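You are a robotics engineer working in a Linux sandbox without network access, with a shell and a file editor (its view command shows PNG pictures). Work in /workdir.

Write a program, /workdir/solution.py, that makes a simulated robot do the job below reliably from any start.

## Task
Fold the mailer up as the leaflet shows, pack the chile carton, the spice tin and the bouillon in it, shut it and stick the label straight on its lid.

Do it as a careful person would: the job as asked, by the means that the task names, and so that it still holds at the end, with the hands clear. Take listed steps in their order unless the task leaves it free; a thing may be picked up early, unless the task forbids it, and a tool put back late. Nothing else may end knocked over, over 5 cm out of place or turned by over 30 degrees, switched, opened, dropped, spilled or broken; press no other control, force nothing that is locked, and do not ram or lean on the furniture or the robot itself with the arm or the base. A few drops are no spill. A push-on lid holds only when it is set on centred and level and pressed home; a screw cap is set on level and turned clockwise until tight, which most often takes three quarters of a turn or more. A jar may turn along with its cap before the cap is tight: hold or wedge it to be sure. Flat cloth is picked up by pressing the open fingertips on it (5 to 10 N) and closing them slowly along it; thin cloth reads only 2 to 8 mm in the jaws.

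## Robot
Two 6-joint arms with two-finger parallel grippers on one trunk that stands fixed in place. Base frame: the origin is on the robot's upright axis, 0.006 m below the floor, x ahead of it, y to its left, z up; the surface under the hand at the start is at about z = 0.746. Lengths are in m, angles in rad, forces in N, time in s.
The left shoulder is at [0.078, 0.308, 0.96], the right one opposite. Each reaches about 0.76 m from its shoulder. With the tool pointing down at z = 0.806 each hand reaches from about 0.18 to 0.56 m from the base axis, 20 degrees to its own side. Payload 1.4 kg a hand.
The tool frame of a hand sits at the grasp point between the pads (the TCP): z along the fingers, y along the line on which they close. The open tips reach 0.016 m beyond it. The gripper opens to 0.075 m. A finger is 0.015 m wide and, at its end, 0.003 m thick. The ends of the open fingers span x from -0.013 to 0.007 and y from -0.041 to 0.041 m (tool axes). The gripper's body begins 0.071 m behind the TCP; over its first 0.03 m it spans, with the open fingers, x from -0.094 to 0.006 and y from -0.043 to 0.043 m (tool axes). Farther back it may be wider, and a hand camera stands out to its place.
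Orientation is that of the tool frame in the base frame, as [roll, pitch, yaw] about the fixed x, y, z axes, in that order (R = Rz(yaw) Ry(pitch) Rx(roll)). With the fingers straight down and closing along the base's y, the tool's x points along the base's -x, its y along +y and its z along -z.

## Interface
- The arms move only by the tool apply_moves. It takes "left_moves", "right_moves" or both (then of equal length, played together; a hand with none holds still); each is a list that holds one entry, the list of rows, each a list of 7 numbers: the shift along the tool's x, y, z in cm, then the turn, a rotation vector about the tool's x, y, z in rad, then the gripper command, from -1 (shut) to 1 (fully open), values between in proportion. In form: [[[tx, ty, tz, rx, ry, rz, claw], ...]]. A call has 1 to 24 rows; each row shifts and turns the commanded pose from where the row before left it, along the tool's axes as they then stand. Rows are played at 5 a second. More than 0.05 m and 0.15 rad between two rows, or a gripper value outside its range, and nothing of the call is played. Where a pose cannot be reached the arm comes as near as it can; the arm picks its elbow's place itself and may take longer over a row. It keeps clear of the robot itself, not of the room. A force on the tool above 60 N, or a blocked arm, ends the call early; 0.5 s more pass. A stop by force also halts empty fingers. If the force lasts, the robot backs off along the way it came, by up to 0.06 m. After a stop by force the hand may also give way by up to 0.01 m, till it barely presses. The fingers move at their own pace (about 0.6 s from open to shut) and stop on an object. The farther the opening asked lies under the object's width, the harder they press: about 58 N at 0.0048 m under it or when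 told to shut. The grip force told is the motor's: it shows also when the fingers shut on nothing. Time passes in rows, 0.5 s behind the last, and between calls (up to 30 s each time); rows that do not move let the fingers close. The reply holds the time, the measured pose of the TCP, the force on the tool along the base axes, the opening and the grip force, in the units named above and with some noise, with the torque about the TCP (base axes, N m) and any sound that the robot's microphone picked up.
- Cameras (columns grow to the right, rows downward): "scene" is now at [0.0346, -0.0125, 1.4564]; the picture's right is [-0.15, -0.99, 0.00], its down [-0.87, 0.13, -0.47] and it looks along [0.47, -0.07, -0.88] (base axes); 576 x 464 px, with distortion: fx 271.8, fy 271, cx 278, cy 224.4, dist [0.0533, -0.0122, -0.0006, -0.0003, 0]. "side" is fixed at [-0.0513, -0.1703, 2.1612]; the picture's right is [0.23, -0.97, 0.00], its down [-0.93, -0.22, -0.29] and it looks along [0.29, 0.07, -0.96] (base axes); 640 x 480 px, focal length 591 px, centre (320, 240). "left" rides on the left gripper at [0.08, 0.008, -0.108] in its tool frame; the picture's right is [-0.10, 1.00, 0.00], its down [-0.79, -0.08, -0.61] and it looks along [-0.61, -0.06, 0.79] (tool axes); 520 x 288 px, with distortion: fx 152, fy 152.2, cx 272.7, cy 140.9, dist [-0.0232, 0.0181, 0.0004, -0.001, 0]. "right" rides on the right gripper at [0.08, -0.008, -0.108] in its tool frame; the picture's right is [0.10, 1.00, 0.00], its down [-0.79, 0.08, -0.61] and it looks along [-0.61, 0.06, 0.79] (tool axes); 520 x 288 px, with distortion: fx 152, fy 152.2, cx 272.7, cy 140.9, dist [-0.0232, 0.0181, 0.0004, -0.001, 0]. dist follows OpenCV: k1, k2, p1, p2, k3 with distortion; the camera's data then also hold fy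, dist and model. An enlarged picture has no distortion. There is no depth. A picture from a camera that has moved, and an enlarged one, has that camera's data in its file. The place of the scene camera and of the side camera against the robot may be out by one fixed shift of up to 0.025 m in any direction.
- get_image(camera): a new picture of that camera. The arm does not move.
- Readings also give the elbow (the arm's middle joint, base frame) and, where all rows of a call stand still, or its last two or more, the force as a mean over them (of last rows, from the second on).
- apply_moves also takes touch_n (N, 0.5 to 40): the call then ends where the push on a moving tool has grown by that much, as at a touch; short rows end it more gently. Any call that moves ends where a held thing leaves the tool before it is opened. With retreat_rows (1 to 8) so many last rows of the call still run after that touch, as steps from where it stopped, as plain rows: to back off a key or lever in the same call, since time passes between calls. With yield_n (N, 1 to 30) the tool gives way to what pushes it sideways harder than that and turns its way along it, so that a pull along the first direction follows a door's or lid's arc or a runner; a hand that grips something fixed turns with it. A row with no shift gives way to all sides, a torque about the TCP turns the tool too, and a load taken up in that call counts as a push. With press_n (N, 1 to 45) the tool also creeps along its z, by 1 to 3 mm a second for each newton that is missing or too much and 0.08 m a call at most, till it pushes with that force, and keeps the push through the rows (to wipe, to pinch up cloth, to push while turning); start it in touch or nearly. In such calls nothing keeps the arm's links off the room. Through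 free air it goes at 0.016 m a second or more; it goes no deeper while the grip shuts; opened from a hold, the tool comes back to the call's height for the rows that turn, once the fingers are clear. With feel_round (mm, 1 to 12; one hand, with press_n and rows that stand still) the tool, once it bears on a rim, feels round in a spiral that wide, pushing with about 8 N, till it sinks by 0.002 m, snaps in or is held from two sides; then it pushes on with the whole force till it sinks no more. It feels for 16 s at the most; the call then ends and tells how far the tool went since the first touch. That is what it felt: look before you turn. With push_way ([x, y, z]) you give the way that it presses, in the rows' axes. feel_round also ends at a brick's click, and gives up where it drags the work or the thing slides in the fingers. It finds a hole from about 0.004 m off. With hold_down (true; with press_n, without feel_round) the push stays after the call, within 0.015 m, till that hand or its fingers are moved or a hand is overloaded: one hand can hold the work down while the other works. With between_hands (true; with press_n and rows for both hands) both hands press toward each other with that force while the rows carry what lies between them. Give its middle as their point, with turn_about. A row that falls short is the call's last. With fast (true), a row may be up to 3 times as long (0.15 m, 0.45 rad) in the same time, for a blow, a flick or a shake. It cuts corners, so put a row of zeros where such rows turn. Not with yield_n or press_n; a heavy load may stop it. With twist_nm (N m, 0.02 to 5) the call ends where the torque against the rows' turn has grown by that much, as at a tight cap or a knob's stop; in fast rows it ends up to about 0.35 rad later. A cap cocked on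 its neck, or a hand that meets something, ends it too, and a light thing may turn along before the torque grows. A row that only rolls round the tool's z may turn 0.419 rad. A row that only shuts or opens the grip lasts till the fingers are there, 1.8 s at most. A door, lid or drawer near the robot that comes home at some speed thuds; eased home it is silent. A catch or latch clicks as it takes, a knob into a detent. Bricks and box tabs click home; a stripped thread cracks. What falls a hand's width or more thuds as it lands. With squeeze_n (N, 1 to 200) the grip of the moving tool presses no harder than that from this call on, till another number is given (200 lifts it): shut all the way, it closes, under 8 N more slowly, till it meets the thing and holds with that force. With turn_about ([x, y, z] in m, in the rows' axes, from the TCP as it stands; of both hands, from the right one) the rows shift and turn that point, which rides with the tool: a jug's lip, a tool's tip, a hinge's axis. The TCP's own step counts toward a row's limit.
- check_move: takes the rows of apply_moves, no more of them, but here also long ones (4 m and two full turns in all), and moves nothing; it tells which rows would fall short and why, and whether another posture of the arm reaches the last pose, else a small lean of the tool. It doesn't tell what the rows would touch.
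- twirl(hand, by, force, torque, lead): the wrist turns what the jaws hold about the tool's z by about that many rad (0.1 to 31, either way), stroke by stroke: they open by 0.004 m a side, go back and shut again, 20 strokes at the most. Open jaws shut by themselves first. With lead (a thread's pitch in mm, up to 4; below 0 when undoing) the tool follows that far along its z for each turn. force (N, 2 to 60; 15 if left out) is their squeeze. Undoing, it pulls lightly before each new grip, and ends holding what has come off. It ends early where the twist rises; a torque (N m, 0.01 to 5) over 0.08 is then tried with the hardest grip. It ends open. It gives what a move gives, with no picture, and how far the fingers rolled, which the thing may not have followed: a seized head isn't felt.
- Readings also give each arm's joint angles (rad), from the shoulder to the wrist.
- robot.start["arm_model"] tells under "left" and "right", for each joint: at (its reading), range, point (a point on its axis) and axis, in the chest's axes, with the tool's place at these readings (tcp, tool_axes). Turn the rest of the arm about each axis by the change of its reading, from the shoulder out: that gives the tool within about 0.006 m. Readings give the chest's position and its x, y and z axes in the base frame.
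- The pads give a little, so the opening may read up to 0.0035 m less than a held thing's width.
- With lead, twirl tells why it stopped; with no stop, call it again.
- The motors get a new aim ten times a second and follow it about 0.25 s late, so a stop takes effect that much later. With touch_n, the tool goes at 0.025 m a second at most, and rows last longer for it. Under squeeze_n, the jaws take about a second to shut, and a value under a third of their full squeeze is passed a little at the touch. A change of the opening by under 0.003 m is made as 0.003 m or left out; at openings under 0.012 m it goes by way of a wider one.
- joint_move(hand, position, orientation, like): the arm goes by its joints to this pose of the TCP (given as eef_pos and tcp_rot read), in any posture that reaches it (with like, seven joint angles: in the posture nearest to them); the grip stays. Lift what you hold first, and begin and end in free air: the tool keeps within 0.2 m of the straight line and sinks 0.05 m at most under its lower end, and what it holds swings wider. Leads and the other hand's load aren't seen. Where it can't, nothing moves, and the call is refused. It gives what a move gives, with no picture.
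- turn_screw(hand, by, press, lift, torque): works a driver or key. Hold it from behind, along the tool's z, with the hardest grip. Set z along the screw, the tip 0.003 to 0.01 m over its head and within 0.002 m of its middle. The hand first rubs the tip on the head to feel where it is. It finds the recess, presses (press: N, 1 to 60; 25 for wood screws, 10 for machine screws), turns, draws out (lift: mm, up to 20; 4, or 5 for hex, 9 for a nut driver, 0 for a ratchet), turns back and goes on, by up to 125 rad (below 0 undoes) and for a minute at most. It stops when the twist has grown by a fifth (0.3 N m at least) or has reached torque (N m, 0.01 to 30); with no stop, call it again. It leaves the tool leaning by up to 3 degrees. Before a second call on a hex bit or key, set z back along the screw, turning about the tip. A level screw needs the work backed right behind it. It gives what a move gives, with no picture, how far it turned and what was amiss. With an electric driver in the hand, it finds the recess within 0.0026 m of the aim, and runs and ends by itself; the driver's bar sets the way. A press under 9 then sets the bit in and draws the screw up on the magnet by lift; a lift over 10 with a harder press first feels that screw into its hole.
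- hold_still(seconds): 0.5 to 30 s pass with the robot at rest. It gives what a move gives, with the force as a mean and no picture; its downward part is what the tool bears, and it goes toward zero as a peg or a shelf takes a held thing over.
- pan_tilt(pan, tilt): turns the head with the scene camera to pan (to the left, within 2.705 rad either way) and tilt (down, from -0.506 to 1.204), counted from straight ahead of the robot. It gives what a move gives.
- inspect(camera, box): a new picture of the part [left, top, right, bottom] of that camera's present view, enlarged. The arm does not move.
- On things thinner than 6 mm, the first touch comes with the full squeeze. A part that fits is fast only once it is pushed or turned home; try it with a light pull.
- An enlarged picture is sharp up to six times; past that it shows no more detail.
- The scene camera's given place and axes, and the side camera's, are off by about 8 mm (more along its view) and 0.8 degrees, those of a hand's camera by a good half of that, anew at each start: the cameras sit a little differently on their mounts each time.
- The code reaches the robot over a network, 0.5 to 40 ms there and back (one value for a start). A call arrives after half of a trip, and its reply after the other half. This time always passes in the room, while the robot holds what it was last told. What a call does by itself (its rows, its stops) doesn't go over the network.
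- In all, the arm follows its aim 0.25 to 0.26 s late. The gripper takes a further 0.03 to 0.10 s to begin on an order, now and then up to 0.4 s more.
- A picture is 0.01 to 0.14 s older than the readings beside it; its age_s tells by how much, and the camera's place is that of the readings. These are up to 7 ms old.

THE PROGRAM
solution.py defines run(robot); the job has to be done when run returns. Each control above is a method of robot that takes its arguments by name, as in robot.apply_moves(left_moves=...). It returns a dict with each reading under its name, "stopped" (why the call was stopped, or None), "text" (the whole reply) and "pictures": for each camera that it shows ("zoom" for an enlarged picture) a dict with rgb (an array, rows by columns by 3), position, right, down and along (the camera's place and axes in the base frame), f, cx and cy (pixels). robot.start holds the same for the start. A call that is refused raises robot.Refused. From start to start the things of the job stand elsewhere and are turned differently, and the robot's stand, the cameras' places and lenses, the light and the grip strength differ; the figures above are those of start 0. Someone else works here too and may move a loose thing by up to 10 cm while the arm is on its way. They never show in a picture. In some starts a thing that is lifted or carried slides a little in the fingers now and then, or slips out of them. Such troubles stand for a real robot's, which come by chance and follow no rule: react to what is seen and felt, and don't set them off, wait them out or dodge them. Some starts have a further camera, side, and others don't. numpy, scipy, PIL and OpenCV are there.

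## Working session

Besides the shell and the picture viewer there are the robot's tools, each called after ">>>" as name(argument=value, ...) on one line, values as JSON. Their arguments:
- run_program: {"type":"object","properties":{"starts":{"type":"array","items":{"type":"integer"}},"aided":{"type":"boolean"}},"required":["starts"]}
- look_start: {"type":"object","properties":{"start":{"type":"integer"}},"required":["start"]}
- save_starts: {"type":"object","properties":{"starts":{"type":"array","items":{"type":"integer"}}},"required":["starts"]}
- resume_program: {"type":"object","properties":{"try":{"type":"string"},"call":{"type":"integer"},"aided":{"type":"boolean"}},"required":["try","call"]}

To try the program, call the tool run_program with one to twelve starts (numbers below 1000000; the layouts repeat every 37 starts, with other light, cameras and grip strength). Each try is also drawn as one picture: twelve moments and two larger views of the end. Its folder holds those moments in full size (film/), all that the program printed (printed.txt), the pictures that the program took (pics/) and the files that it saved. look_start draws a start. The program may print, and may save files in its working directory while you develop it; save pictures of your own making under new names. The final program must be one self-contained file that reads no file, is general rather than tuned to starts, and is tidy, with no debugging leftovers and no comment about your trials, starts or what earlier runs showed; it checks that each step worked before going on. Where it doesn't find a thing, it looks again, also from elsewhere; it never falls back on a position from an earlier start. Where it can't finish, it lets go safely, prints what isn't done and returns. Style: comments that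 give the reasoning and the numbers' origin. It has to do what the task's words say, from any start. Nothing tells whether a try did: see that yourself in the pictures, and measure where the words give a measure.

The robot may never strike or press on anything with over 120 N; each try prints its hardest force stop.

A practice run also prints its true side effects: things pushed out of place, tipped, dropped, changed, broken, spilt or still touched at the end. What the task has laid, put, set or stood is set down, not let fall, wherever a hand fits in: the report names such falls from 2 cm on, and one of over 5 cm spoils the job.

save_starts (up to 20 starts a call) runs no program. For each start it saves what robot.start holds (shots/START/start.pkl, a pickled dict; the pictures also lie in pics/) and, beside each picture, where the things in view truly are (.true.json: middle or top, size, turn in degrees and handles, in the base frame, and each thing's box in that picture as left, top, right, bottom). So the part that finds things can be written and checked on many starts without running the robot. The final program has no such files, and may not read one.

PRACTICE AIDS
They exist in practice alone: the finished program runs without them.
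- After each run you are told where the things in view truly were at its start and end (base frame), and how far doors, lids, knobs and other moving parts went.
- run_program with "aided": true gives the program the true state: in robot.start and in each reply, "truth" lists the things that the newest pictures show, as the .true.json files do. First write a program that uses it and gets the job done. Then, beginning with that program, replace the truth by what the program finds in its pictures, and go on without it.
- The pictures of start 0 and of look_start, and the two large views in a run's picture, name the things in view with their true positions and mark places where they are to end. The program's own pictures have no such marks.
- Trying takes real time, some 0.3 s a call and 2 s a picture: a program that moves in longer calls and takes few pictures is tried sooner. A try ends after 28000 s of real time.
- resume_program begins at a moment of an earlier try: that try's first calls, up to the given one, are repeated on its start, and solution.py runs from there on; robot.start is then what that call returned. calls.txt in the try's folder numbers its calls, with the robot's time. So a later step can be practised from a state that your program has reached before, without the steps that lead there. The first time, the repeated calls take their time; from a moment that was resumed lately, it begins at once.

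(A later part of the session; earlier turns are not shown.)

```bash
cd /workdir && cat src/50_fold.py
```

```text
# ------------------------------------------------------- folding up the tray

# A crease springs back to about 0.58 of the angle at which it was held for some seconds. So each is folded to
# about 150 degrees to rest at 90. The steps below give mm and degrees in the mailer's frame, and forces in N.

class Fold(Manoeuvre):
    """A manoeuvre that is to leave some creases at these angles; the first of them at no less than `least`."""

    def __init__(self, arm, make, touch, leaves, least, play=Job.move, **free):
        super().__init__(arm, make, touch, **free)
        self.leaves, self.least, self.play, self.crease = leaves, least, play, next(iter(leaves))
        self.tries = 0
        self.secure = lambda: True      # what else has to hold


def swaying(**leans):
    """Settings for a hand's lean at the start of a manoeuvre and at its end."""
    return leans | {"last_" + name: value for name, value in leans.items()}


def swayed(arm, leans, share):
    share = np.clip(share, 0, 1)
    return leaning(arm, *((1 - share) * leans[name] + share * leans["last_" + name] for name in ("out", "back", "spin")))


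def pressing(x, y, force):
    """A way to hold the mailer: pressed on the table, where that is clear of the other hand's steps."""
    def hold(job, arm, beside):
        def make(x, y, out, back, spin):
            above, near, on = (job.mailer.hand((x, y, z), leaning(arm, out, back, spin)) for z in (30, 10, 3))
            return [Step(above, opening=0), Step(near, rows=2), Step(on, rows=3), Step(on, counter - force * EZ)]

        # The table's friction alone takes only about 9 N, so the hold also pulls against half of the other hand's push.
        pushes = np.array([NO_PUSH] + [step.push for step in beside if step.push is not None])
        counter = (pushes.max(0) + pushes.min(0)) * (-0.5, -0.5, 0)
        *steps, last = job.steps_for(Manoeuvre(arm, make, x=x, y=y, out=(30, 0, 42), back=(15, -15, 35), spin=(0, -90, 130)), beside)
        job.reach(arm, steps[0])
        job.move(arm, steps[1:], rest=0)
        if arm.pose[2, 3] > arm.goal[2, 3] + 0.012:
            raise Trouble("something is in the holding hand's way")
        # The robot calls a press that needs too great a lead "blocked" and lets off: then press less.
        for less in (0, 5, 10):
            if not job.hands.move({arm: Step(last.pose, last.push + less * EZ, rows=4)}):
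                break

    return hold


def fold_in_turn(job, hold, *folds):
    """Make some folds with one hand while the other holds the mailer."""
    mailer, arm = job.mailer, folds[0].arm

    def left_to_do():
        return [fold for fold in folds if mailer.angles[fold.crease] < fold.least or not fold.secure()]

    def attempt():
        making_room(job)
        todo, before, steps = left_to_do(), dict(mailer.angles), []
        for fold in todo:
            steps += job.steps_for(fold)
            mailer.angles |= fold.leaves
        mailer.angles = before
        job.steadying = job.other(arm)
        hold(job, job.steadying, steps)
        job.look_if_still()
        for fold in todo:
            first, *steps = job.steps_for(fold)
            job.reach(arm, first)
            fold.tries += 1
            fold.play(job, arm, steps)
            mailer.angles |= fold.leaves
            job.park(arm)
            if fold is not todo[-1]:
                job.look(fold.leaves)
            if fold in left_to_do():
                break

    insist(job, "fold the " + " and the ".join(dict.fromkeys(fold.crease for fold in folds)), lambda: not left_to_do(), attempt,
           [name for fold in folds for name in fold.leaves], tries=5 + len(folds))


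def prise(job, arm, edge, lift, tries):
    """The tip is blunt and cannot wedge under flat card. So it lifts the edge by friction, by `lift` mm, and eases off:
    the crease's own friction then keeps the edge a good mm off the table, which is enough for the tip.
    Tells how far the table and the edge were felt to be from where they were expected."""
    def go(*steps, rest=0):
        job.move(arm, moved(steps, felt), rest=rest)
        return (arm.pose - arm.goal)[:3, 3]

    felt, inward, rise = np.zeros(3), job.mailer.way(edge.inward), -1
    felt += (go(edge.step(-3 - tries, 8), edge.step(-2 - tries, -2, (0, -1)), rest=2) - 2 * MM) * EZ
    go(edge.step(0, rise, (3.5, 0)), rest=2)
    top = arm.pose[2, 3] + lift * MM
    while rise < lift + 8 and (short := (top - arm.pose[2, 3]) / MM) > 0.5:      # the joints stick, so go by the readings
        rise += max(short, 1.2)
        lag = go(edge.step(0, rise, (3.5, 0), rows=2))
    felt += np.clip(lag @ inward - 2 * MM, -4 * MM, 2 * MM) * inward
    go(edge.step(0, rise, rows=8), edge.step(-4.5, rise, rows=4), edge.step(-3.5, -2, (0, -1)), edge.step(0, -2, (5, -1)))
    return felt


def push_along(job, arm, steps):
    """Work against a spring of uncertain force. Where the hand falls short it pushes harder from then on,
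    by the 0.2 N a mm with which the arms give way."""
    more = 0
    for step in steps:
        for _ in range(3):
            job.move(arm, [Step(step.pose, step.push + more * unit(step.push), rows=step.rows)])
            short = (step.pose - arm.pose)[:3, 3] @ unit(step.push) / MM
            if short < 2.5:
                break
            more += 0.2 * min(short, 6)
        if short < -13:      # nothing takes up the push
            raise Trouble("the finger has slipped off")


def front_wall_lift(job, arm):
    def edge_at(x):
        return Edge(job.mailer, (arm.sign * x, -129.4), EY, arm.sign * EX, fork=38, ramp=9)

    def make(x, ramp, lean):
        def behind(angle, force, radius=None):
            # As the wall rises the tip also draws toward the crease, and so works its way under.
            run, rise = polar(radius or np.interp(angle, (0, 10, 60), (62, 61, 50)), angle)
            return edge_at(x).step(63 - run, rise, polar(force, np.interp(angle, (0, 25, 60, 150), (-5, 32, 25, -60))),
                                   np.interp(angle, (60, 100), (ramp, 10)), np.interp(angle, (25, 100), (0, lean)),
                                   folds={"front wall": angle})

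        now = job.mailer.angles["front wall"]
        first = edge_at(x).step(-6, 30) if now < 5 else moved([behind(max(now - 20, 0), 0, 75)], 0.02 * EZ)[0]
        # A crease that has been folded before resists fully only from where that ended.
        pushes = [behind(angle, np.interp(angle, (now, now / 0.58), (0, 5.8)) if now > 5 else 5.8)
                  for angle in (0, 10, 25, 40, 55, 70, 90, 110, 128) if angle > now - 25]
        # Past 145 degrees the ears would buckle.
        return [first, *pushes, *behind(144, 5.8).held(15), behind(115, 3), behind(90, 0), behind(70, 0), behind(66, 0, 85)]

    def play(job, arm, steps):
        if job.mailer.angles["front wall"] < 5:
            steps = moved(steps, prise(job, arm, edge_at(fold.settings["x"]), (3.4, 2.7, 2)[fold.tries % 3], fold.tries))
            push_along(job, arm, steps[:3])
            del steps[:3]
        job.move(arm, steps)

    fold = Fold(arm, make, {"front wall": 40}, {"front wall": 83, "left front ear": -5, "right front ear": -5}, 72, play,
                x=(26, 24, 40), ramp=(22, 12, 24), lean=(25, 0, 35))
    return fold


def by_front_wall(job, arm, beside, upright=87, force=15):
    """A way to hold the mailer once its front wall is up. This also sets that wall almost upright:
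    if it leant inward at all, the side walls would catch on it."""
    def make(x, lean):
        above, on = (on_front_wall(job.mailer, arm, x, lean, radius) for radius in (85, 36))
        return [Step(above, opening=0.03), Step(on), Step(on_front_wall(job.mailer, arm, x, lean, 36, upright), -force * EZ, 0.003)]

    above, on, down = job.steps_for(Manoeuvre(arm, make, {"front wall": 50, "lid": 0}, x=(25, 0, 65), lean=(20, 0, 38)), beside)
    job.reach(arm, above)
    job.move(arm, [on], rest=0)
    job.grip(arm, 35)
    job.move(arm, [Step(shifted(down.pose, (arm.pose - on.pose)[:3, 3]), down.push, rows=3)])
    job.mailer.angles["front wall"] = max(job.mailer.angles["front wall"], 88)


def tipped(pose, degrees):
    """A pose of the blank with its left side raised about its right edge; below 0, the other way round."""
    edge = np.sign(degrees) * 0.2 * EX
    return pose @ frame(pos=edge) @ frame(turn(EY, degrees * DEG)) @ frame(pos=-edge)


def blank_tipping(job, place):
    """Lift the blank's left side by its front wall, draw it to a place and set it down."""
    mailer = job.mailer

    def make(x, lean):
        def at(pose, **more):
            return on_front_wall(Mailer(pose, mailer.angles), job.right, x, lean, **more)

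        return [Step(at(mailer.pose, radius=85), opening=0.04), Step(at(mailer.pose), rows=3),
                Step(at(tipped(mailer.pose, 13)), opening=0, rows=5), Step(at(tipped(place, 13))),
                Step(at(place, angle=80), rows=6), Step(at(place, angle=80), opening=0.04, rows=3), Step(at(place, radius=85, angle=80))]

    return Manoeuvre(job.right, make, {"front wall": 40}, x=(30, 25, 60), lean=(15, 0, 35))


def on_lower_finger(mailer, y, ahead, back=14, load=0, out=0, slope=0):
    """The open left hand with the lid on its lower finger, at some angle of the back wall. That finger's inner face is level:
    the loose blank would slide off a finger's back."""
    folds = {"back wall": back, "lid": 10 * load}
    lid = mailer.folded(folds)["lid"]
    at = carry(lid, np.array([-70 - ahead / 4, y, -2]) * MM) / MM - (*polar(out, ahead), 0)
    rot = pointing((*polar(1, ahead), -slope), (0, -1, (14 - back) / 200 + slope * (0.3 + np.sin(ahead * DEG))))
    return Step(mailer.hand(at, rot, (6, 37, 0)), mailer.way(2.5 * load * lid[:3, 2]), 0.074, 2, folds if load else None)


def start_back_wall(job):
    """The back wall has no free edge, so it is raised by the lid. To let a left finger in under that, past the weak
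    crease of the wing, the right hand tips the blank up; then it changes over to holding the floor."""
    def lifting(y, ahead):
        return [on_lower_finger(mailer, y, ahead, *at) for at in ((14,), (25, 0.7), (38, 1), (52, 1), (64, 1), (64, 1), (48, 0.5), (24,), (20, 0, 100))]

    def entering(ahead, slope):
        """The hand goes in sloping, which keeps its camera over the raised side of the blank."""
        return [on_lower_finger(Mailer(flat, mailer.angles), lift.settings["y"], ahead, back, 0, out, slope) for back, out in ((17, 100), (8, 12))]

    mailer, left, right = job.mailer, job.left, job.right
    making_room(job)
    tipping = job.steps_for(blank_tipping(job, job.work_place))
    job.reach(right, tipping[0])
    job.look_if_still()
    job.move(right, tipping[1:2])
    job.grip(right, 30)
    job.steadying, lag = right, right.pose - right.goal
    job.move(right, tipping[2:4])
    mailer.pose = flat = shifted(job.work_place, (right.pose - right.goal - lag)[:3, 3] * (1, 1, 0))
    lift = Manoeuvre(left, lifting, {"left lid wing": 90, "lid": 90}, y=(220, 200, 225), ahead=(10, 0, 40))
    level, *later = job.steps_for(lift)
    try:
        mailer.pose = tipped(flat, 13)
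        near, under = job.steps_for(Manoeuvre(left, entering, lift.touch, ahead=(lift.settings["ahead"], 0, 40), slope=(0.55, 0.1, 0.55)))
        job.reach(left, near)
    finally:
        mailer.pose = flat
    job.move(left, [under], rest=0)
    job.move_both({right: tipping[4:], left: [level] * 3})
    right.holding, mailer.angles["back wall"] = False, 14
    pressing((0, -40, 50), (10, -15, 30), 22)(job, right, later)
    job.look()
    job.move(left, lift.steps())
    mailer.angles["back wall"] = 27


def under_lid(mailer, back, ahead, down, load=1.0, out=0):
    """The left fingers under the lid, with the back wall at some angle. They are level, so as to spare the wing's weak crease."""
    folds = {"back wall": back, "lid": load * np.interp(back, (0, 31, 70, 125), (0, 10, 10, 4)), "left lid wing": 25 * load * (back < 60)}
    lid = mailer.folded(folds)["lid"]
    x, depth = np.interp(back, (12, 25, 50), (-108, -80, -70)), np.interp(back, (12, 50), (10, 5))
    y = np.interp(back, (70, 125), (205, 135))      # at last by its crease, or it would bend down on the front wall
    at = carry(lid, np.array([x, y, -depth]) * MM) / MM
    push = mailer.way(350 / (y - 66.5) * load * min(1, back / 31) * lid[:3, 2])
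    rot = pointing((*polar(1, ahead), -np.interp(back, (12, 25, 40, 80, 125), (0.3, 0.05, 0, 0.1, down))), -EY)
    return Step(mailer.hand(at - (*polar(out, ahead), 0), rot), push, 0, folds=folds)


def back_wall_push(job):
    def make(ahead, last_ahead, down):
        def at(back, **more):
            return under_lid(job.mailer, back, np.interp(back, (50, 110), (ahead, last_ahead)), down, **more)

        now = job.mailer.angles["back wall"]
        steps = moved([at(now - 7, load=0, out=out) for out in (100, 0)], 0)
        steps += [at(back, load=min((back - now) / 35, 1)) for back in (55, 70, 85, 100, 115, 130) if back > now]
        return steps + at(148).held(15) + [at(120, load=0.7), at(105, load=0.4), at(90, load=0.2), at(73, load=0), at(73, load=0, out=100)]

    return Fold(job.left, make, {"left lid wing": 120, "lid": 40}, {"back wall": 83, "lid": 0, "left back ear": -5, "right back ear": -5},
                76, ahead=(10, 0, 35), last_ahead=(-10, -25, 15), down=(0.5, 0.2, 0.9))


def ear_push(job, arm, end):
    """Push an ear round with the shut fingers; `end` is -1 at the front wall and 1 at the back wall.
    The push is low and far out: higher up it would tip the wall, till the ear's corner locked on the card below."""
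    mailer, name = job.mailer, f"{arm.side} {'front' if end < 0 else 'back'} ear"

    def make(**leans):
        def behind(angle, force=0.0, up=0):
            ear = mailer.folded({name: angle})[name]
            at = carry(ear, np.array([arm.sign * 151, end * 88, -6]) * MM) / MM
            return Step(mailer.hand(at + up * EZ, swayed(arm, leans, angle / 155)), mailer.way(force * ear[:3, 2]), 0,
                        folds={name: max(angle, now)})

        now = mailer.angles[name]
        *pushes, last = (behind(angle, 1.4) for angle in np.linspace(now, 157, 7))
        return [behind(now - 25, up=55), behind(now - 25), *pushes, *last.held(4), behind(118), behind(76), behind(76, up=55)]

    return Fold(arm, make, {f"{arm.side} front ear": 60, f"{arm.side} back ear": 60, name: 3}, {name: 90}, 72,
                **swaying(out=(20, 0, 55), back=(10, -25, 35), spin=(0, -90, 130)))


def back_wall_nudge(job, arm):
    """Folding the ears has drawn the back wall outward, which lifts them too high for the side walls to close over
    them. A folded crease stays where it is put within some degrees, so a nudge at the top sets it upright again."""
    mailer = job.mailer

    def make(x, out, back, spin):
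        def behind(angle, load=0, up=0):
            folds = {"back wall": max(angle, now), "lid": 14 * load, "tuck flap": 4 * load}
            at = carry(mailer.folded(folds | {"back wall": angle})["tuck flap"], np.array([arm.sign * x, 298, -6]) * MM) / MM
            return Step(mailer.hand(at + up * EZ, leaning(arm, out, back, spin)), mailer.way(-0.55 * load * EY), 0, 2, folds)

        now = mailer.angles["back wall"]
        clear = min(now, 85) - 5
        return [behind(clear, up=35), behind(clear), *behind(93 + 3 * fold.tries, 1).held(1), behind(clear), behind(clear, up=35)]

    def play(job, arm, steps):
        job.move(arm, steps)
        fold.least -= 3     # what a nudge cannot give has to do

    fold = Fold(arm, make, {"tuck flap": 35}, {"back wall": 87}, 86, play, x=(72, 40, 74), out=(40, 0, 70), back=(10, -15, 40), spin=(0, -90, 130))
    return fold


def side_folds(arm, outer, rolled):
    return {arm.side + " outer wall": outer, arm.side + " wall top": rolled / 2, arm.side + " inner wall": rolled / 2}


def on_inner_wall(outer, rolled, along):
    """Where (mm out and up) a point on the inner wall's back is, so far from its crease, and the wall's heading."""
    heading = outer + rolled
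    return (103.3, 0) + np.sum([polar(63, outer), polar(6.9, outer + rolled / 2), polar(along, heading),
                                polar(2.5, heading - 90)], axis=0), heading


def side_lift(job, arm):
    """Raise a side's outer wall, with the inner wall as its handle. The hand that holds the front wall
    tips the blank a little, to let the fingers in under the edge."""
    def make(y, ramp, lean):
        def under(outer, load=1.0, up=0):
            rolled = 0.8 * load * min(outer, 36)
            (x, z), heading = on_inner_wall(outer, rolled, 45)
            return edge.step(233 - x, z + up, polar(2.2 * load * min(outer / 31, 1), 90 - heading), np.clip(105 - heading, 10, ramp),
                             np.interp(outer, (0, 60), (0, lean)), 1, side_folds(arm, outer, rolled))

        edge = Edge(job.mailer, (arm.sign * 234.7, y), -arm.sign * EX, -EY, 0, ramp)
        return [edge.step(-16, 45), edge.step(-14, 22), edge.step(14, 22), *map(under, (22, 40, 58, 75)),
                *under(90).held(3), under(72, 0.6), under(54, 0.2), under(54, 0.2, 45)]

    def play(job, arm, steps):
        holder, pose = job.other(arm), job.mailer.pose
        down, up = Step(holder.goal, holder.push, rows=4), tipped(pose, -7 * arm.sign) @ inverse(pose) @ holder.goal
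        job.move_both({holder: [Step(down.pose, NO_PUSH, rows=3), Step(up, rows=4), Step(up)], arm: steps[:1] * 3})
        job.move(arm, steps[1:2])
        job.move_both({holder: [down], arm: steps[2:3]})
        job.move(arm, steps[3:])

    return Fold(arm, make, {arm.side + " inner wall": 60}, side_folds(arm, 54, 8), 30, play, y=(-3, -25, 10), ramp=(45, 28, 45), lean=(18, 0, 35))


def side_roll(job, arm):
    """Roll an inner wall over the ears with the inner finger; the outer one comes down behind the outer wall."""
    mailer = job.mailer

    def make(y, back):
        def finger(x, z, out, opening, which):
            rot = leaning(arm, out, back)
            return mailer.hand((arm.sign * x, y, z), rot, (0, np.sign(rot[0, 1]) * arm.sign * which * opening / 2, 0))

        def over(outer, rolled, load=1.0, off=0):
            (x, z), heading = on_inner_wall(outer, rolled, np.interp(rolled, (110, 156), (46, 56)))
            x, z = np.add((x, z), polar(off, heading - 90))
            opening = min(np.interp(heading, (100, 150), (30, 72)), np.interp(heading, (180, 215), (122 if fresh else 107, 107)) - x * (heading > 140))
            # At last the outer finger takes the sideways part of the push.
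            sideways, upward = polar(load * np.interp(rolled, (0, 40, 180), (0, 2.5, 3.5)), heading + 90)
            return Step(finger(x, z, np.interp(heading, (100, 180, 240), (30, 15, 3)), opening, -1),
                        mailer.way((arm.sign * min(sideways, 0), 0, upward)), opening * MM, 2, side_folds(arm, outer, rolled))

        def behind(outer):
            x, z = np.add((103.3, 0), polar(54, outer - 3))
            return Step(finger(x, z, 42, 56, 1), NO_PUSH, 0.056, 2, side_folds(arm, outer, rolled))

        outer, top, inner = (mailer.angles[name] for name in side_folds(arm, 0, 0))
        rolled = top + inner
        fresh = rolled < 45
        if fresh:
            steps = [over(outer, rolled, 0, 20), over(outer, rolled, 0, 3), over((outer + 90) / 2, rolled + 15, 0.7)]
        else:       # it has sprung open again, and would now run into the ears if the outer wall were not set up first
            steps = [behind(angle) for angle in np.linspace(outer - 12, 92, 4)]
        steps += [over(90, angle) for angle in np.linspace(max(rolled, 30), 156, 8)]
        return steps + [Step(finger(100, z, 0, 0, 0), -force * EZ, 0.03, 3, side_folds(arm, 90, 180)) for z, force in ((12, 0), (12, 34 if fold.tries else 26), (90, 0))]

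    # Unless the tabs are in their slots, the outer wall springs back to about 50 degrees.
    touch = dict.fromkeys([*side_folds(arm, 0, 0), arm.side + " front ear", arm.side + " back ear"], 80)
    fold, clicks = Fold(arm, make, touch, side_folds(arm, 90, 180), 80, y=(-5, -30, 10), back=(15, 0, 30)), job.hands.clicks + 2
    fold.play = lambda job, arm, steps: roll_and_lock(job, arm, steps, clicks)
    fold.secure = lambda: job.hands.clicks >= clicks or fold.tries >= 3
    return fold


def roll_and_lock(job, arm, steps, clicks):
    """`clicks` is how many will have been heard once both tabs are home."""
    def squeeze(step, force):
        if job.hands.move({arm: step}, rest=5, squeeze_n=force):     # the robot may take the layers' snapping together for a loss
            job.hands.move({arm: step}, rest=5)

    *rolling, low, pressed, high = steps
    arm.holding = True
    job.move(arm, rolling[:-4], rest=0)
    job.move(arm, rolling[-4:], rest=0, touch_n=35)
    if arm.pose[2, 3] > arm.goal[2, 3] + 0.03:
        raise Trouble("the inner wall has caught on an ear")
    # The tabs jam on the floor 20 mm short of their slots. Pulling up and rocking the hand lifts them along.
    for out in (6, -4, 9, -6, 12, -6, 12):
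        squeeze(Step(frame(turn(job.mailer.way(EY), arm.sign * out * DEG) @ low.pose[:3, :3], low.pose[:3, 3]), 11 * EZ, 0, 3), 200)
        if arm.width < 0.0112:      # three layers of card
            # The inner wall gets the most of a downward push just as the loosening grip begins to slip.
            for force in (200, 30, 22, 16, 12, 9):
                if job.hands.clicks < clicks:
                    squeeze(Step(pressed.pose, pressed.push, rows=3), force)
            break
    job.move(arm, [Step(low.pose, NO_PUSH, rows=5), *(Step(step.pose, opening=arm.width + 0.02, rows=3) for step in (low, high))])
    arm.holding = False


def front_wall(job):
    making_room(job)
    arm = job.left if job.mailer.pose[1, 3] > 0.02 else job.right
    # The hold is in line with the push, or that would turn the blank.
    fold_in_turn(job, pressing((arm.sign * 20, *sorted((0, arm.sign * 30))), (10, -10, 28), 28), front_wall_lift(job, arm))


def back_wall(job):
    insist(job, "lift the back wall", lambda: job.mailer.angles["back wall"] > 22, lambda: start_back_wall(job), ["back wall", "left lid wing"])
    fold_in_turn(job, pressing((138, 125, 160), (0, -30, 30), 30), back_wall_push(job))


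def ears(job):
    for arm in (job.right, job.left):
        fold_in_turn(job, pressing((0, -60, 60), (0, -35, 35), 20), *(ear_push(job, arm, end) for end in (-1, 1)))


def sides(job):
    for arm in (job.right, job.left):
        fold_in_turn(job, by_front_wall, side_lift(job, arm), back_wall_nudge(job, arm), side_roll(job, arm))
        locked = side_folds(arm, 90, 180) | {f"{arm.side} {end} ear": 90 for end in ("front", "back")}
        job.mailer.angles |= locked
        job.covered |= set(locked)
    job.mailer.angles |= {"front wall": 90, "back wall": 90}
    job.covered |= {"front wall", "back wall"}
```

```bash
cd /workdir && cat src/48_slide.py src/49_place.py; W=170 ./lq 23 288 345
```

```text
# ------------------------------------------- bringing the blank within reach

class Edge:
    """A place on a free edge of the flat blank. `inward` is square to the edge, `camera` runs along it.
    The hand is open by `fork` mm and leans outward by `ramp` degrees, so that only its outer finger touches;
    it may also lean along the edge."""

    def __init__(self, mailer, at, inward, camera, fork=34, ramp=12, lean=0):
        self.mailer, self.at, self.inward, self.camera = mailer, np.append(at, 0), unit(inward), unit(camera)
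        self.fork, self.ramp, self.lean = fork, ramp, lean
        self.pad = -np.sign(np.cross(-EZ, self.camera) @ self.inward) * fork / 2      # the outer finger's tool y

    def step(self, inset, rise, push=(0, 0), ramp=None, lean=0, rows=3, folds=None):
        """The outer finger's tip so far in from the edge and so high, pushing inward and upward."""
        axes = (turn(np.cross(-EZ, self.inward), (ramp or self.ramp) * DEG) @ turn(np.cross(EZ, self.camera), (self.lean + lean) * DEG)
                @ pointing(-EZ, self.camera))
        pose = self.mailer.hand(self.at + inset * self.inward + rise * EZ, axes, (0, self.pad, 0))
        return Step(pose, self.mailer.way(push[0] * self.inward + push[1] * EZ), self.fork * MM, rows, folds)


def mirrored(places):
    return [(-x, y) for x, y in places]


# Places on the outline (mm) that face each other, across the blank or along it, to within the 17 degrees that friction allows.
RIGHT_EDGES = [(234.7, -12), (234.7, 12), (162.5, -86), (162.5, 86), (162.5, 102), (146, 194), (146, 215)]
FRONT_EDGES = [(50, -129.4), (85, -129.4), (120, -125.3), (205, -61.9)]
BACK_EDGES = [(10, 316.9), (50, 316.9), (130, 125.3), (205, 61.9)]
OPPOSITES = [pair for pair in (*product(mirrored(RIGHT_EDGES), RIGHT_EDGES),
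                               *product(FRONT_EDGES + mirrored(FRONT_EDGES), BACK_EDGES + mirrored(BACK_EDGES)))
             if np.abs(unit(np.subtract(*pair))).min() < 0.29]
BLANK_MIDDLE = frame(pos=(0, 0.065, 0))


def slide_path(start, end, bulge):
    """Poses for the blank, 25 mm or 6 degrees apart: it turns about its middle, which goes along a bow."""
    a, b = place_of(start @ BLANK_MIDDLE), place_of(end @ BLANK_MIDDLE)
    change = np.append((b - a)[:2], wrap(b[2] - a[2]))
    count = int(max((np.linalg.norm(change[:2]) + np.linalg.norm(bulge)) / 0.025, abs(change[2]) / 0.1)) + 2
    return [on_table(*(a + t * change + 4 * t * (1 - t) * np.append(bulge, 0)), start[2, 3]) @ inverse(BLANK_MIDDLE)
            for t in np.linspace(0, 1, count)]


def slide_grip(job, path, ignored=()):
    """The way to take the blank that can follow a path farthest: for each arm, an Edge at each pose that it gets to; or None."""
    def follow(arm, at, opposite, camera, *hand):
        inward, edges = np.append(np.subtract(opposite, at), 0), []
        for pose in path:
            edge = Edge(Mailer(pose), at, inward, camera * np.cross(EZ, inward), *hand)
            low, high = edge.step(-5, 0), edge.step(-12, 40)
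            if (arm.roughly(low.pose)[1] < 0.09 or arm.roughly(high.pose)[1] < 0
                    or sum((job.strains(arm, [low]) | dict.fromkeys(["arm", *ignored], 0)).values()) > 4):
                break
            edges.append(edge)
        return edges

        apart = [job.strains(job.left, [a.step(12, 0)], beside=[b.step(12, 0)])["arm"] < 4 for a, b in zip(left, right)]
        count = (apart + [False]).index(False)
        return {job.left: left[:count], job.right: right[:count]}

    def follows(arm, at, opposite):
        ways = (follow(arm, at, opposite, camera, *hand) for hand in ((34, 12), (72, 6), (22, 24), (40, 10, 20), (40, 10, -18)) for camera in (1, -1))
        return [edges for edges in ways if worth * len(edges) > most]

    best, most = None, 1.2
    for places in OPPOSITES + [pair[::-1] for pair in OPPOSITES]:
        worth = 1 - 1.5 * np.abs(unit(np.subtract(*places))).min()     # a slanting pair may slip
        rights = follows(job.right, *places[::-1]) if worth * len(path) > most else []
        lefts = rights and follows(job.left, *places)
        for left, right in product(lefts, rights):
            if worth * min(len(left), len(right)) > most and worth * len((grip := together(left, right))[job.left]) > most:
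                best, most = grip, worth * len(grip[job.left])
    return best


def slide_blank(job, grip):
    """Fingertips on its face only slip. So each hand lays one against an edge, lifts that a little and so draws it along."""
    if grip is None:
        raise Trouble("no two opposite edges are within reach")
    light, firsts = (4, 0.5), {arm: edges[0] for arm, edges in grip.items()}
    for arm, edge in firsts.items():
        job.reach(arm, edge.step(-8, 30))
    job.look_if_still()
    job.move_both({arm: [edge.step(-5, 7)] for arm, edge in firsts.items()})
    job.hands.settle(*grip)
    job.move_both({arm: [edge.step(-4.5, -2, (0, -2))] for arm, edge in firsts.items()})
    felt = {arm: np.clip((arm.pose - arm.goal)[2, 3] / MM - 2, -3, 2) for arm in grip}
    job.move_both({arm: [edge.step(0, felt[arm] - 2, (5.5, -2)), edge.step(0, felt[arm] - 1, (5.5, -1)), edge.step(0, felt[arm], light, rows=2),
                          edge.step(0, 7, light, rows=5)] for arm, edge in firsts.items()})
    if any((arm.pose - arm.goal)[:3, 3] @ unit(arm.push) > 0.013 for arm in grip):
        raise Trouble("a finger has slipped off the edge")
    job.move_both({arm: [edge.step(0, 7, light, rows=1) for edge in edges[1:]] for arm, edges in grip.items()}, pace=0.01)
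    job.move_both({arm: [last.step(0, 2, (2, 0)), last.step(-5, 3), last.step(-12, 40)] for arm, (*_, last) in grip.items()}, rest=0)
    job.mailer.pose = grip[job.left][-1].mailer.pose


# ----------------------------------------------------- making room for the work

PANEL_MARKS = {name: np.vstack([PANEL_DOTS[name][::2], *(np.linspace(a, b, int(np.linalg.norm(b - a) / 0.02) + 1, endpoint=False)
                                                         for a, b in zip(panel[3], np.roll(panel[3], 1, axis=0)))])
               for name, panel in PANELS.items()}
# Where fingers come down beside the blank to raise a wall.
LANDINGS = {"front wall": grid_mm((20, 50, 80), (-150,)), "back wall": grid_mm((-180, -215, -250), (175, 205, 235)),
            "left outer wall": grid_mm((-265,), (-20, 10, 40)), "right outer wall": grid_mm((265,), (-20, 10, 40))}


def footprint(mailer):
    return np.vstack([carry(mailer.folded()[name], marks) for name, marks in PANEL_MARKS.items()]) * (1, 1, 0)


def work_area(mailer):
    """The table that has to be bare, in the mailer's frame."""
    return np.vstack([footprint(mailer), *(spots for name, spots in LANDINGS.items() if mailer.angles[name] < 70)])


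def gap_to(thing, points):
    """From a thing to the nearest of some points on the table."""
    return min(thing.distance(points + up * EZ).min() for up in (5 * MM, 0.07))


def awkwardness(job, pose, area):
    """Both arms can do all their folds with the lid pointing away from the robot and the floor about 0.41 m ahead.
    The feeder and the leaflet must stay where they are; a pack in the way only costs time."""
    x, y, yaw = place_of(pose)
    total = ((x - 0.412) / 0.022) ** 2 + (min(x - 0.375, 0) / 0.008) ** 2 + (y / 0.075) ** 2 + (wrap(yaw / DEG + 88, 360) / 6) ** 2
    for name, thing in job.room.things.items():
        gap = gap_to(thing, carry(pose, area))
        total += 0.8 * (gap < 0.025) if name in PACKS else np.interp(gap, (-0.05, 0.012, 0.03, 0.09), (500, 10, 2, 0))
    return total


def choose_work_place(job, area):
    return min((on_table(x, y, yaw * DEG, job.mailer.pose[2, 3]) for x in np.arange(0.38, 0.435, 0.01)
                for y in np.arange(-0.15, 0.25, 0.015) for yaw in (-94, -88, -82, -76)), key=lambda pose: awkwardness(job, pose, area))


def clear_paths(job):
    """Ways to the work place, the clearest first."""
    def cost(path):
        points = np.vstack([carry(pose, marks) for pose in path[1:]])
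        return len(path) + sum(shortfall(thing.distance(points), 20) * (0.05 if name in PACKS else 3) for name, thing in job.room.things.items())

    marks = footprint(job.mailer) + 5 * MM * EZ
    return sorted((slide_path(job.mailer.pose, job.work_place, bulge) for bulge in grid_mm(*[(-100, -50, 0, 50, 100)] * 2)[:, :2]), key=cost)


def grips_along(job, path):
    """The grips, one after the other, that would bring the blank to the end of a path if no pack were in the way; or none."""
    grips = []
    while len(path) > 1 and (grip := slide_grip(job, path, ignored=PACKS)):
        grips, path = grips + [grip], path[len(grip[job.left]) - 1:]
    return grips * (len(path) == 1)


def finger_marks(grips):
    """Where the fingers are lower than a pack in some grips of the blank."""
    steps, low = [edge.step(-6, 0) for grip in grips for edges in grip.values() for edge in edges], HAND_POINTS[:, 2] > -0.03
    return [carry(step.pose, (HAND_POINTS + step.opening * HAND_SPREAD)[low]) for step in steps]


def on_front_wall(mailer, arm, x, lean, radius=40, angle=None):
    """The pose of a hand that has the front wall between its fingers."""
    wall = mailer.pose @ mailer.folded(angle and {"front wall": angle})["front wall"]
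    rot = turn(EZ, arm.sign * lean * DEG) @ pointing(EY, arm.sign * EX)
    return wall @ frame(rot, np.array([arm.sign * x, -66.5 - radius, 0]) * MM)


def drag(job, path):
    """Once the front wall is up, it is the mailer's handle."""
    def dragging(arm):
        def make(x, lean):
            def at(pose, radius=38):
                return on_front_wall(Mailer(pose, job.mailer.angles), arm, x, lean, radius)

            return [Step(at(path[0], 85), opening=0.03), Step(at(path[0])), *(Step(at(pose), opening=0) for pose in path[::-2][::-1]),
                    Step(at(path[-1]), opening=0.03, rows=5), Step(at(path[-1], 85))]

        return Manoeuvre(arm, make, {"front wall": 50}, x=(15, 0, 60), lean=(15, 0, 38))

    manoeuvre = job.easiest(dragging(arm) for arm in (job.left, job.right))[1]
    arm, (above, on, *steps) = manoeuvre.arm, manoeuvre.steps()
    job.reach(arm, above)
    job.look_if_still()
    job.move(arm, [on], rest=0)
    job.grip(arm, 35)
    job.move(arm, steps, pace=0.012)
    arm.holding, job.mailer.pose = False, path[-1]


def making_room(job):
    """See where the things are now, bring the mailer to a good place, and move the packs out of the way."""
    def bring():
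        flat, paths = job.mailer.angles["front wall"] < 60, clear_paths(job)
        path, grips = next(((path, grips) for path in paths[:15] if flat and (grips := grips_along(job, path))), (paths[0], []))
        clear(np.vstack([*(carry(pose, footprint(job.mailer)) for pose in path[1:]), carry(job.work_place, area), *finger_marks(grips[:1])]))
        if flat:
            slide_blank(job, slide_grip(job, path))
        else:
            drag(job, path)

    def clear(points):
        def is_clear(name):
            job.update(name)
            return gap_to(job.room.things[name], points) > 0.008

        for name in PACKS:
            if name in job.room.things and gap_to(job.room.things[name], points) < 0.008:
                insist(job, f"move the {name} out of the way", lambda: is_clear(name), lambda: set_aside(job, name, points), tries=5)

    for name in sorted(job.room.things.keys() - {"leaflet"}):
        job.update(name)
    area = work_area(job.mailer)
    job.work_place = choose_work_place(job, area)
    insist(job, "bring the mailer within reach", lambda: awkwardness(job, job.mailer.pose, area) < awkwardness(job, job.work_place, area) + 1.7,
           bring, tries=8)
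    clear(carry(job.mailer.pose, area))


289 recheck bouillon None True 0.98 err 1,1,1/0
290 recheck chile carton None True 0.92 err 1,2,0/1
291 recheck label feeder None True 0.91 err 2,1,0/-1
292 recheck spice tin None True 0.92 err -1,-1,0/1
plan l by_front_wall x=25 lean=28 | tuck:9 (4s)
294 by_front_wall l-25,-75,35 e-3,-3,-6 f1,-1,2 |
295 by_front_wall l-25,-75,35 e-1,-1,-4 f0,-1,1 w2.2/34 | MAI418,40,742/-87/0
296 by_front_wall l-26,-69,32 e-1,2,-3 f0,-2,16 w2.2/34 | MAI424,40,742/-87/0 F87
300 play l-32,-74,53 e-4,2,-2 f1,2,-1 w2.2/34 r249,-3,22 e4,1,1 f0,0,1 | MAI421,46,759/-87/7 F83 Lo4
301 play r221,-3,22 e4,-1,-3 f1,3,-2 |
302 play l-26,-74,32 e-1,-3,-3 f-3,-1,16 w2.2/34 r206,-3,54 e0,-1,3 f1,3,-1 | MAI418,41,742/-87/0 F88 Lo0.7
304 play r171,-3,139 e2,1,4 f0,0,-1 |
307 look 0.99 Ri2+2
308 insist l-25,-68,117 e3,6,1 f0,-1,-2 | MAI419,41,742/-87/0 F85
312 look 0.98 Ri2+2
313 recheck bouillon None True 0.98 err 1,1,1/0
314 recheck chile carton None True 0.92 err 1,2,0/1
315 recheck label feeder None True 0.92 err 2,1,0/-1
316 recheck spice tin None True 0.92 err 0,-1,0/1
plan l by_front_wall x=27 lean=28 | tuck:9 (4s)
318 by_front_wall l-27,-70,36 e-4,-5,-6 f1,0,1 |
319 by_front_wall l-27,-70,36 e0,0,-5 f0,0,1 w2.2/34 | MAI419,40,742/-87/0
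320 by_front_wall l-27,-69,31 e-2,-2,-3 f-1,-2,16 w2.2/35 | MAI420,41,742/-87/0 F88
324 play l-32,-70,52 e-2,1,-3 f1,2,-1 w2.2/34 r249,-1,22 e3,0,0 f1,0,1 | MAI421,45,759/-86/7 F84 Lo4
325 play r221,-1,22 e4,-1,-1 f1,3,-2 | MAI421,44,759/-86/7
326 play l-26,-70,31 e-3,-4,-3 f-3,-1,16 w2.2/35 r206,-1,54 e0,2,5 f1,3,-1 | MAI417,44,742/-86/0 F89 Lo0.7
328 play r171,-1,139 e1,2,7 f0,0,-1 | lid0.6
331 look 0.99 Rw1-4
332 insist l-24,-67,116 e4,7,5 f0,0,-2 | MAI418,43,742/-86/0 F85
337 recheck bouillon None True 0.98 err 1,1,1/0
338 recheck chile carton None True 0.92 err 1,2,0/1
339 recheck label feeder None True 0.91 err 2,1,0/-1
340 recheck spice tin None True 0.92 err -1,-1,0/1
plan l by_front_wall x=27 lean=28 | tuck:8 (4s)
342 by_front_wall l-27,-70,36 e-4,-8,-5 f0,0,1 |
343 by_front_wall l-27,-70,36 e2,-3,-3 f0,0,1 w2.2/32 | MAI416,43,742/-86/0
344 by_front_wall l-25,-72,33 e-2,-1,-3 f-2,-1,17 w2.2/32 | MAI416,42,742/-86/0 F88
```

```bash
cd /workdir && for d in runs/080_* runs/082_*; do echo "## $d"; grep -A2 "play.*[lr]-\?24[0-9],-\?[0-9]*,22 " $d/log.txt | sed 's/ \(CAR\|TIN\|BOU\)[-0-9,\/]*//g' | awk 'NR%4==1{a=$0} NR%4==3{n=split($0,b,"|"); print a, "=>", b[2]}' | sed 's/ f[-0-9,]*//g;s/ w[0-9./]*//' | head -3 | cut -c1-170; done
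```

```text
## runs/080_start1
283 play l-69,-68,50 e-1,-1,-1 r249,-3,22 e1,0,-1 | MAI406,17,761/-88/7 F83 Lo4 =>  MAI402,24,745/-88/0 F90 Lo0.8 Ro20 Rt9 Ri8
325 play r36,-68,52 e2,-4,-5 l-249,-5,22 e0,-3,-1 | MAI397,19,765/-86/6 =>  MAI394,10,744/-87/0 Lo18 Lt10 Li9
## runs/080_start10
353 play l-38,-69,53 e-4,0,-1 r249,3,22 e-1,0,0 | MAI407,11,768/-84/7 F83 Lo3.9 =>  MAI403,17,750/-84/0 F88 Lo0.8 Ro19 Rt9 Ri8
406 play r30,-68,55 e1,-4,-4 l-249,-9,22 e-2,1,0 | MAI401,8,768/-84/6 =>  MAI401,0,750/-85/0 Lo18 Lt10 Li9
## runs/080_start12
527 play l-68,-82,48 e-1,-1,-2 r249,-3,22 e2,-4,-1 | MAI395,141,750/-78/7 Lo4 =>  MAI399,140,733/-78/0 F87 Lo0.8 Ro16 Rt11 Ri10
587 play r44,-68,53 e5,-5,-3 l-249,-3,22 e2,-2,-4 | MAI397,26,754/-86/7 =>  MAI396,16,733/-88/0 Lo16 Lt11 Li10
## runs/080_start14
316 play l-70,-70,50 e-4,1,-2 r249,-3,22 e0,1,2 | MAI398,32,762/-88/7 F83 Lo4 =>  MAI394,38,746/-87/0 F90 Lo0.8 Ro19 Rt10 Ri9
358 play r44,-70,58 e2,-5,2 l-249,-4,22 e-1,0,0 | MAI392,34,773/-85/7 =>  MAI387,23,746/-86/0 Lo18 Lt10 Li9
## runs/080_start15
275 play l-31,-70,56 e-3,0,-1 r249,-3,22 e3,0,-1 | MAI428,54,757/-91/7 F82 Lo3.8 =>  MAI418,58,740/-91/0 F90 Lo0.6
299 play l-69,-69,52 e-3,0,-1 r249,-3,22 e1,0,-1 | MAI423,58,757/-91/7 F83 Lo3.8 =>  MAI419,65,740/-90/0 F90 Lo0.8 Ro18 Rt10 Ri9
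350 play r39,-68,52 e4,-4,-4 l-249,-3,22 e0,1,1 | MAI412,-10,761/-90/6 =>  MAI411,-16,740/-92/0 Lo17 Lt12 Li11
## runs/080_start17
296 play l-62,-69,50 e-2,-1,-2 r249,-1,22 e2,0,-1 | MAI414,93,754/-88/7 F84 Lo4 =>  MAI411,99,738/-87/0 F90 Lo0.8 Ro20 Rt9 Ri8
350 play r40,-68,52 e4,-4,-4 l-249,-3,22 e1,-3,-3 | MAI394,4,758/-88/6 =>  MAI390,-5,738/-88/0 Lo15 Lt10 Li10
375 play r39,-69,52 e4,-5,-3 l-249,-3,22 e0,-2,-3 | MAI386,-11,760/-89/6 =>  MAI380,-20,738/-89/0
## runs/080_start19
## runs/080_start2
341 play l-72,-73,49 e-5,0,-1 r249,-1,22 e2,0,-1 | MAI411,90,752/-91/7 F83 Lo4 =>  MAI405,94,735/-90/0 F90 Lo0.8 Ro20 Rt9 Ri8
383 play r30,-69,52 e5,-4,-6 l-249,-3,22 e1,-2,-2 | MAI404,80,754/-91/6 =>  MAI405,81,735/-92/0 Lo19 Lt11 Li10
## runs/080_start21
350 play l-29,-68,50 e-6,-2,-4 r249,-3,22 e2,4,-2 | MAI415,-3,767/-90/7 F85 Lo3.9 =>  MAI413,5,751/-90/0 F90 Lo0.8 Ro16 Rt9 Ri8
391 play r36,-68,52 e2,0,-3 l-249,-3,22 e-2,0,-2 | MAI414,-1,772/-90/6 =>  MAI411,-9,751/-91/0 Lo18 Lt10 Li9
## runs/080_start26
321 play l-69,-72,50 e-3,-3,-3 r249,-3,22 e1,0,2 | MAI403,21,756/-87/6 Lo4 =>  MAI403,22,740/-86/0 F89 Lo0.8 Ro19 Rt11 Ri10
362 play r37,-68,54 e1,-6,-3 l-249,-3,22 e0,-3,-2 | MAI399,13,760/-86/6 =>  MAI397,4,740/-88/0 Lo17 Lt12 Li11
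## runs/080_start33
## runs/080_start34
330 play l-73,-71,51 e-3,2,0 r249,-3,22 e1,1,0 | MAI408,80,755/-85/7 F83 Lo4 =>  MAI402,86,737/-83/0 F89 Lo0.8 Ro19 Rt10 Ri9
380 play r36,-69,54 e1,-3,-2 l-249,0,22 e-1,0,0 | MAI407,8,758/-86/6 =>  MAI402,-3,737/-88/0 Lo18 Lt10 Li9
## runs/082_start12
## runs/082_start16
285 play l-69,-72,48 e-1,0,-3 r249,-18,22 e1,0,-1 | MAI399,67,752/-86/7 F84 Lo4 =>  MAI396,67,735/-85/0 F89 Lo0.8 Ro21 Rt10 Ri9
326 play r41,-69,52 e1,-4,-5 l-249,-3,22 e1,-1,-3 | MAI394,60,754/-84/6 =>  MAI392,51,735/-86/0 Lo18 Lt11 Li10
## runs/082_start19
## runs/082_start2
297 play l-71,-72,50 e-2,2,1 r249,-3,22 e-1,1,-2 | MAI420,115,754/-93/8 F81 Lo3.9 =>  MAI406,120,735/-91/0 F90 Lo0.7 Ro21 Rt10 Ri9
350 play r29,-69,50 e1,-3,-6 l-249,-3,22 e0,-1,1 | MAI412,76,754/-91/6 =>  MAI414,76,735/-92/0 Lo20 Lt11 Li10
## runs/082_start21
342 play l-11,-69,55 e-2,-2,-5 r249,-3,22 e0,1,-4 | MAI413,-7,766/-91/6 F84 Lo4 =>  MAI409,2,751/-90/0 F90 Lo0.8 Ro16 Rt10 Ri9
383 play r45,-68,48 e1,-3,-5 l-249,-5,22 e1,-2,-3 | MAI407,-4,771/-90/6 =>  MAI404,-11,751/-91/0 Lo21 Lt9 Li8
## runs/082_start23
300 play l-32,-74,53 e-4,2,-2 r249,-3,22 e4,1,1 | MAI421,46,759/-87/7 F83 Lo4 =>  MAI418,41,742/-87/0 F88 Lo0.7
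324 play l-32,-70,52 e-2,1,-3 r249,-1,22 e3,0,0 | MAI421,45,759/-86/7 F84 Lo4 =>  MAI417,44,742/-86/0 F89 Lo0.7
348 play l-31,-70,54 e-3,1,-2 r249,-1,22 e3,0,0 | MAI416,47,759/-86/7 F83 Lo4 =>  MAI413,44,742/-86/0 F88 Lo0.8
## runs/082_start25
## runs/082_start26
298 play l-67,-70,49 e-3,-2,-3 r249,-3,22 e-1,-3,-4 | MAI406,25,757/-89/7 Lo4 =>  MAI404,28,740/-88/0 F89 Lo0.8 Ro16 Rt12 Ri11
339 play r43,-68,50 e1,-4,-7 l-249,-5,22 e1,-1,1 | MAI399,19,756/-88/6 =>  MAI400,15,740/-89/0 Lo20 Lt10 Li10
## runs/082_start28
300 play l-71,-70,52 e-2,-3,-3 r249,1,22 e2,0,-1 | MAI413,110,748/-87/7 F84 Lo4 =>  MAI410,114,732/-86/0 F88 Lo0.8 Ro14 Rt14 Ri13
324 play l-66,-70,51 e-3,-1,-2 r249,1,22 e-1,0,-2 | MAI411,116,749/-86/7 F84 Lo4 =>  MAI405,120,732/-85/0 F90 Lo0.7 Ro9 Rt35 Ri5
368 play l-66,-69,47 e-4,2,-3 r249,1,22 e0,-3,-2 | MAI412,125,748/-85/6 F84 Lo3.8 =>  MAI410,129,732/-84/0 F90 Lo0.7 Ro8 Rt35 Ri5
## runs/082_start33
## runs/082_start34
300 play l-72,-69,50 e-3,-2,-1 r249,7,22 e0,0,1 | MAI397,81,754/-83/7 F83 Lo3.9 =>  MAI391,86,737/-81/0 F90 Lo0.7 Ro19 Rt10 Ri9
350 play r43,-69,53 e2,-5,-2 l-249,-3,22 e0,-4,0 | MAI396,3,758/-86/7 =>  MAI392,-8,737/-88/0 Lo18 Lt10 Li9
## runs/082_start35
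315 play l-35,-68,55 e-6,-3,-4 r249,-3,22 e2,0,-1 | MAI408,-51,749/-89/7 F84 Lo4 =>  MAI409,-59,733/-88/0 F88 Lo0.6
340 play l-35,-68,54 e-5,-3,-4 r249,-3,22 e1,0,0 | MAI401,-53,748/-88/6 Lo3.6 =>  MAI401,-61,733/-88/0 F88 Lo0.6
365 play l-41,-68,52 e-4,-3,-3 r249,-3,22 e2,0,1 | MAI393,-55,749/-87/7 Lo3.5 =>  MAI392,-62,733/-87/0 F89 Lo0.6
```

```bash
cd /workdir && W=190 ./lq 28 293 345 | grep -v recheck; for d in runs/080_* runs/082_*; do echo "## $d $(grep -A4 "play.*[lr]-\?24[0-9],-\?[0-9]*,22 " $d/log.txt | grep -o "look.*" | head -3| tr '\n' ';' | cut -c1-150)"; done
```

```text
294 by_front_wall l-65,-74,35 e-1,-8,-2 f0,0,1 |
295 by_front_wall l-65,-74,35 e0,-3,0 f0,0,1 w2.6/35 | MAI416,106,732/-88/0
296 by_front_wall l-65,-71,36 e-1,-1,-2 f-1,-2,16 w2.6/35 | MAI417,105,732/-87/0 F87
300 play l-71,-70,52 e-2,-3,-3 f1,1,-2 w2.6/34 r249,1,22 e2,0,-1 f0,0,1 | MAI413,110,748/-87/7 F84 Lo4
301 play r221,1,22 e1,-2,-2 f0,2,-1 |
302 play l-66,-70,36 e-8,-7,-2 f-6,-4,20 w2.6/35 r206,1,54 e1,-2,-3 f2,3,-2 | MAI410,114,732/-86/0 F88 Lo0.8 Ro14 Rt14 Ri13
304 play r171,1,139 e-2,2,3 f-1,0,-1 | Ro-0.0 Rt20 Ri-1.5
307 look 0.98 Ro-0+4 Ri19-8
308 insist l-57,-62,121 e1,4,3 f0,0,-1 | MAI414,111,732/-87/0
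312 look 0.98 Ri19-2
318 by_front_wall l-60,-69,36 e-1,-6,-2 f-1,0,1 |
319 by_front_wall l-60,-69,36 e0,-2,-2 f0,0,1 w2.6/35 | MAI413,111,732/-86/0
320 by_front_wall l-60,-71,34 e-2,-2,-2 f-1,-1,15 w2.6/35 |
324 play l-66,-70,51 e-3,-1,-2 f1,2,-2 w2.6/35 r249,1,22 e-1,0,-2 f1,0,1 | MAI411,116,749/-86/7 F84 Lo4
325 play r221,1,22 e-1,-2,-5 f0,3,-2 |
326 play l-61,-70,34 e-9,-7,-2 f-7,-3,19 w2.6/35 r206,1,54 e-3,-1,2 f1,3,-1 | MAI405,120,732/-85/0 F90 Lo0.7 Ro9 Rt35 Ri5
328 play r171,1,139 e0,2,4 f0,0,-1 | Ro0.0 Rt21 Ri-0.8
329 attempt travel | MAI405,119,732/-85/0
331 look 0.98 -1.3,1.0/-0.5 Ro0+4 Ri20-8
332 insist l-52,-62,119 e-1,7,4 f0,0,-1 | MAI410,119,732/-86/0 F87
336 look 0.98 Ri20-2
## runs/080_start1 look 0.98 Lo90-44;
## runs/080_start10 look 0.98 Lo90-43;
## runs/080_start12 
## runs/080_start14 look 0.99 -0.6,1.9/-0.5;
## runs/080_start15 
## runs/080_start17 look 0.97 1.2,0.5/0.8 B88-2 Lo37-5 Li33-13 Rw1+8;
## runs/080_start19 
## runs/080_start2 look 0.99 0.6,1.9/-0.2;
## runs/080_start21 look 0.98 Lbe88+4;look 0.98 Lo90-44;
## runs/080_start26 look 0.98 Lo90-43;
## runs/080_start33 
## runs/080_start34 look 0.99 Lo90-43;
## runs/082_start12 
## runs/082_start16 look 0.99 Ri3+2;look 0.98 0.3,1.7/0.2 Lo90-44;
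## runs/082_start19 
## runs/082_start2 look 0.99 0.1,1.7/-0.1 Ri3+3;look 0.98 0.1,1.5/0.4 Lo90-44;
## runs/082_start21 
## runs/082_start23 look 0.99 Ri2+2;look 0.99 Rw1-4;
## runs/082_start25 
## runs/082_start26 look 0.98 Lo90-44;
## runs/082_start28 look 0.98 Ro-0+4 Ri19-8;look 0.98 Ro0+5 Ri34-24 Rw1-4;look 0.98 Ro0+5 Ri21-9;
## runs/082_start33 
## runs/082_start34 look 0.99 -0.6,1.2/0.6 Lo90-43;
## runs/082_start35 
```

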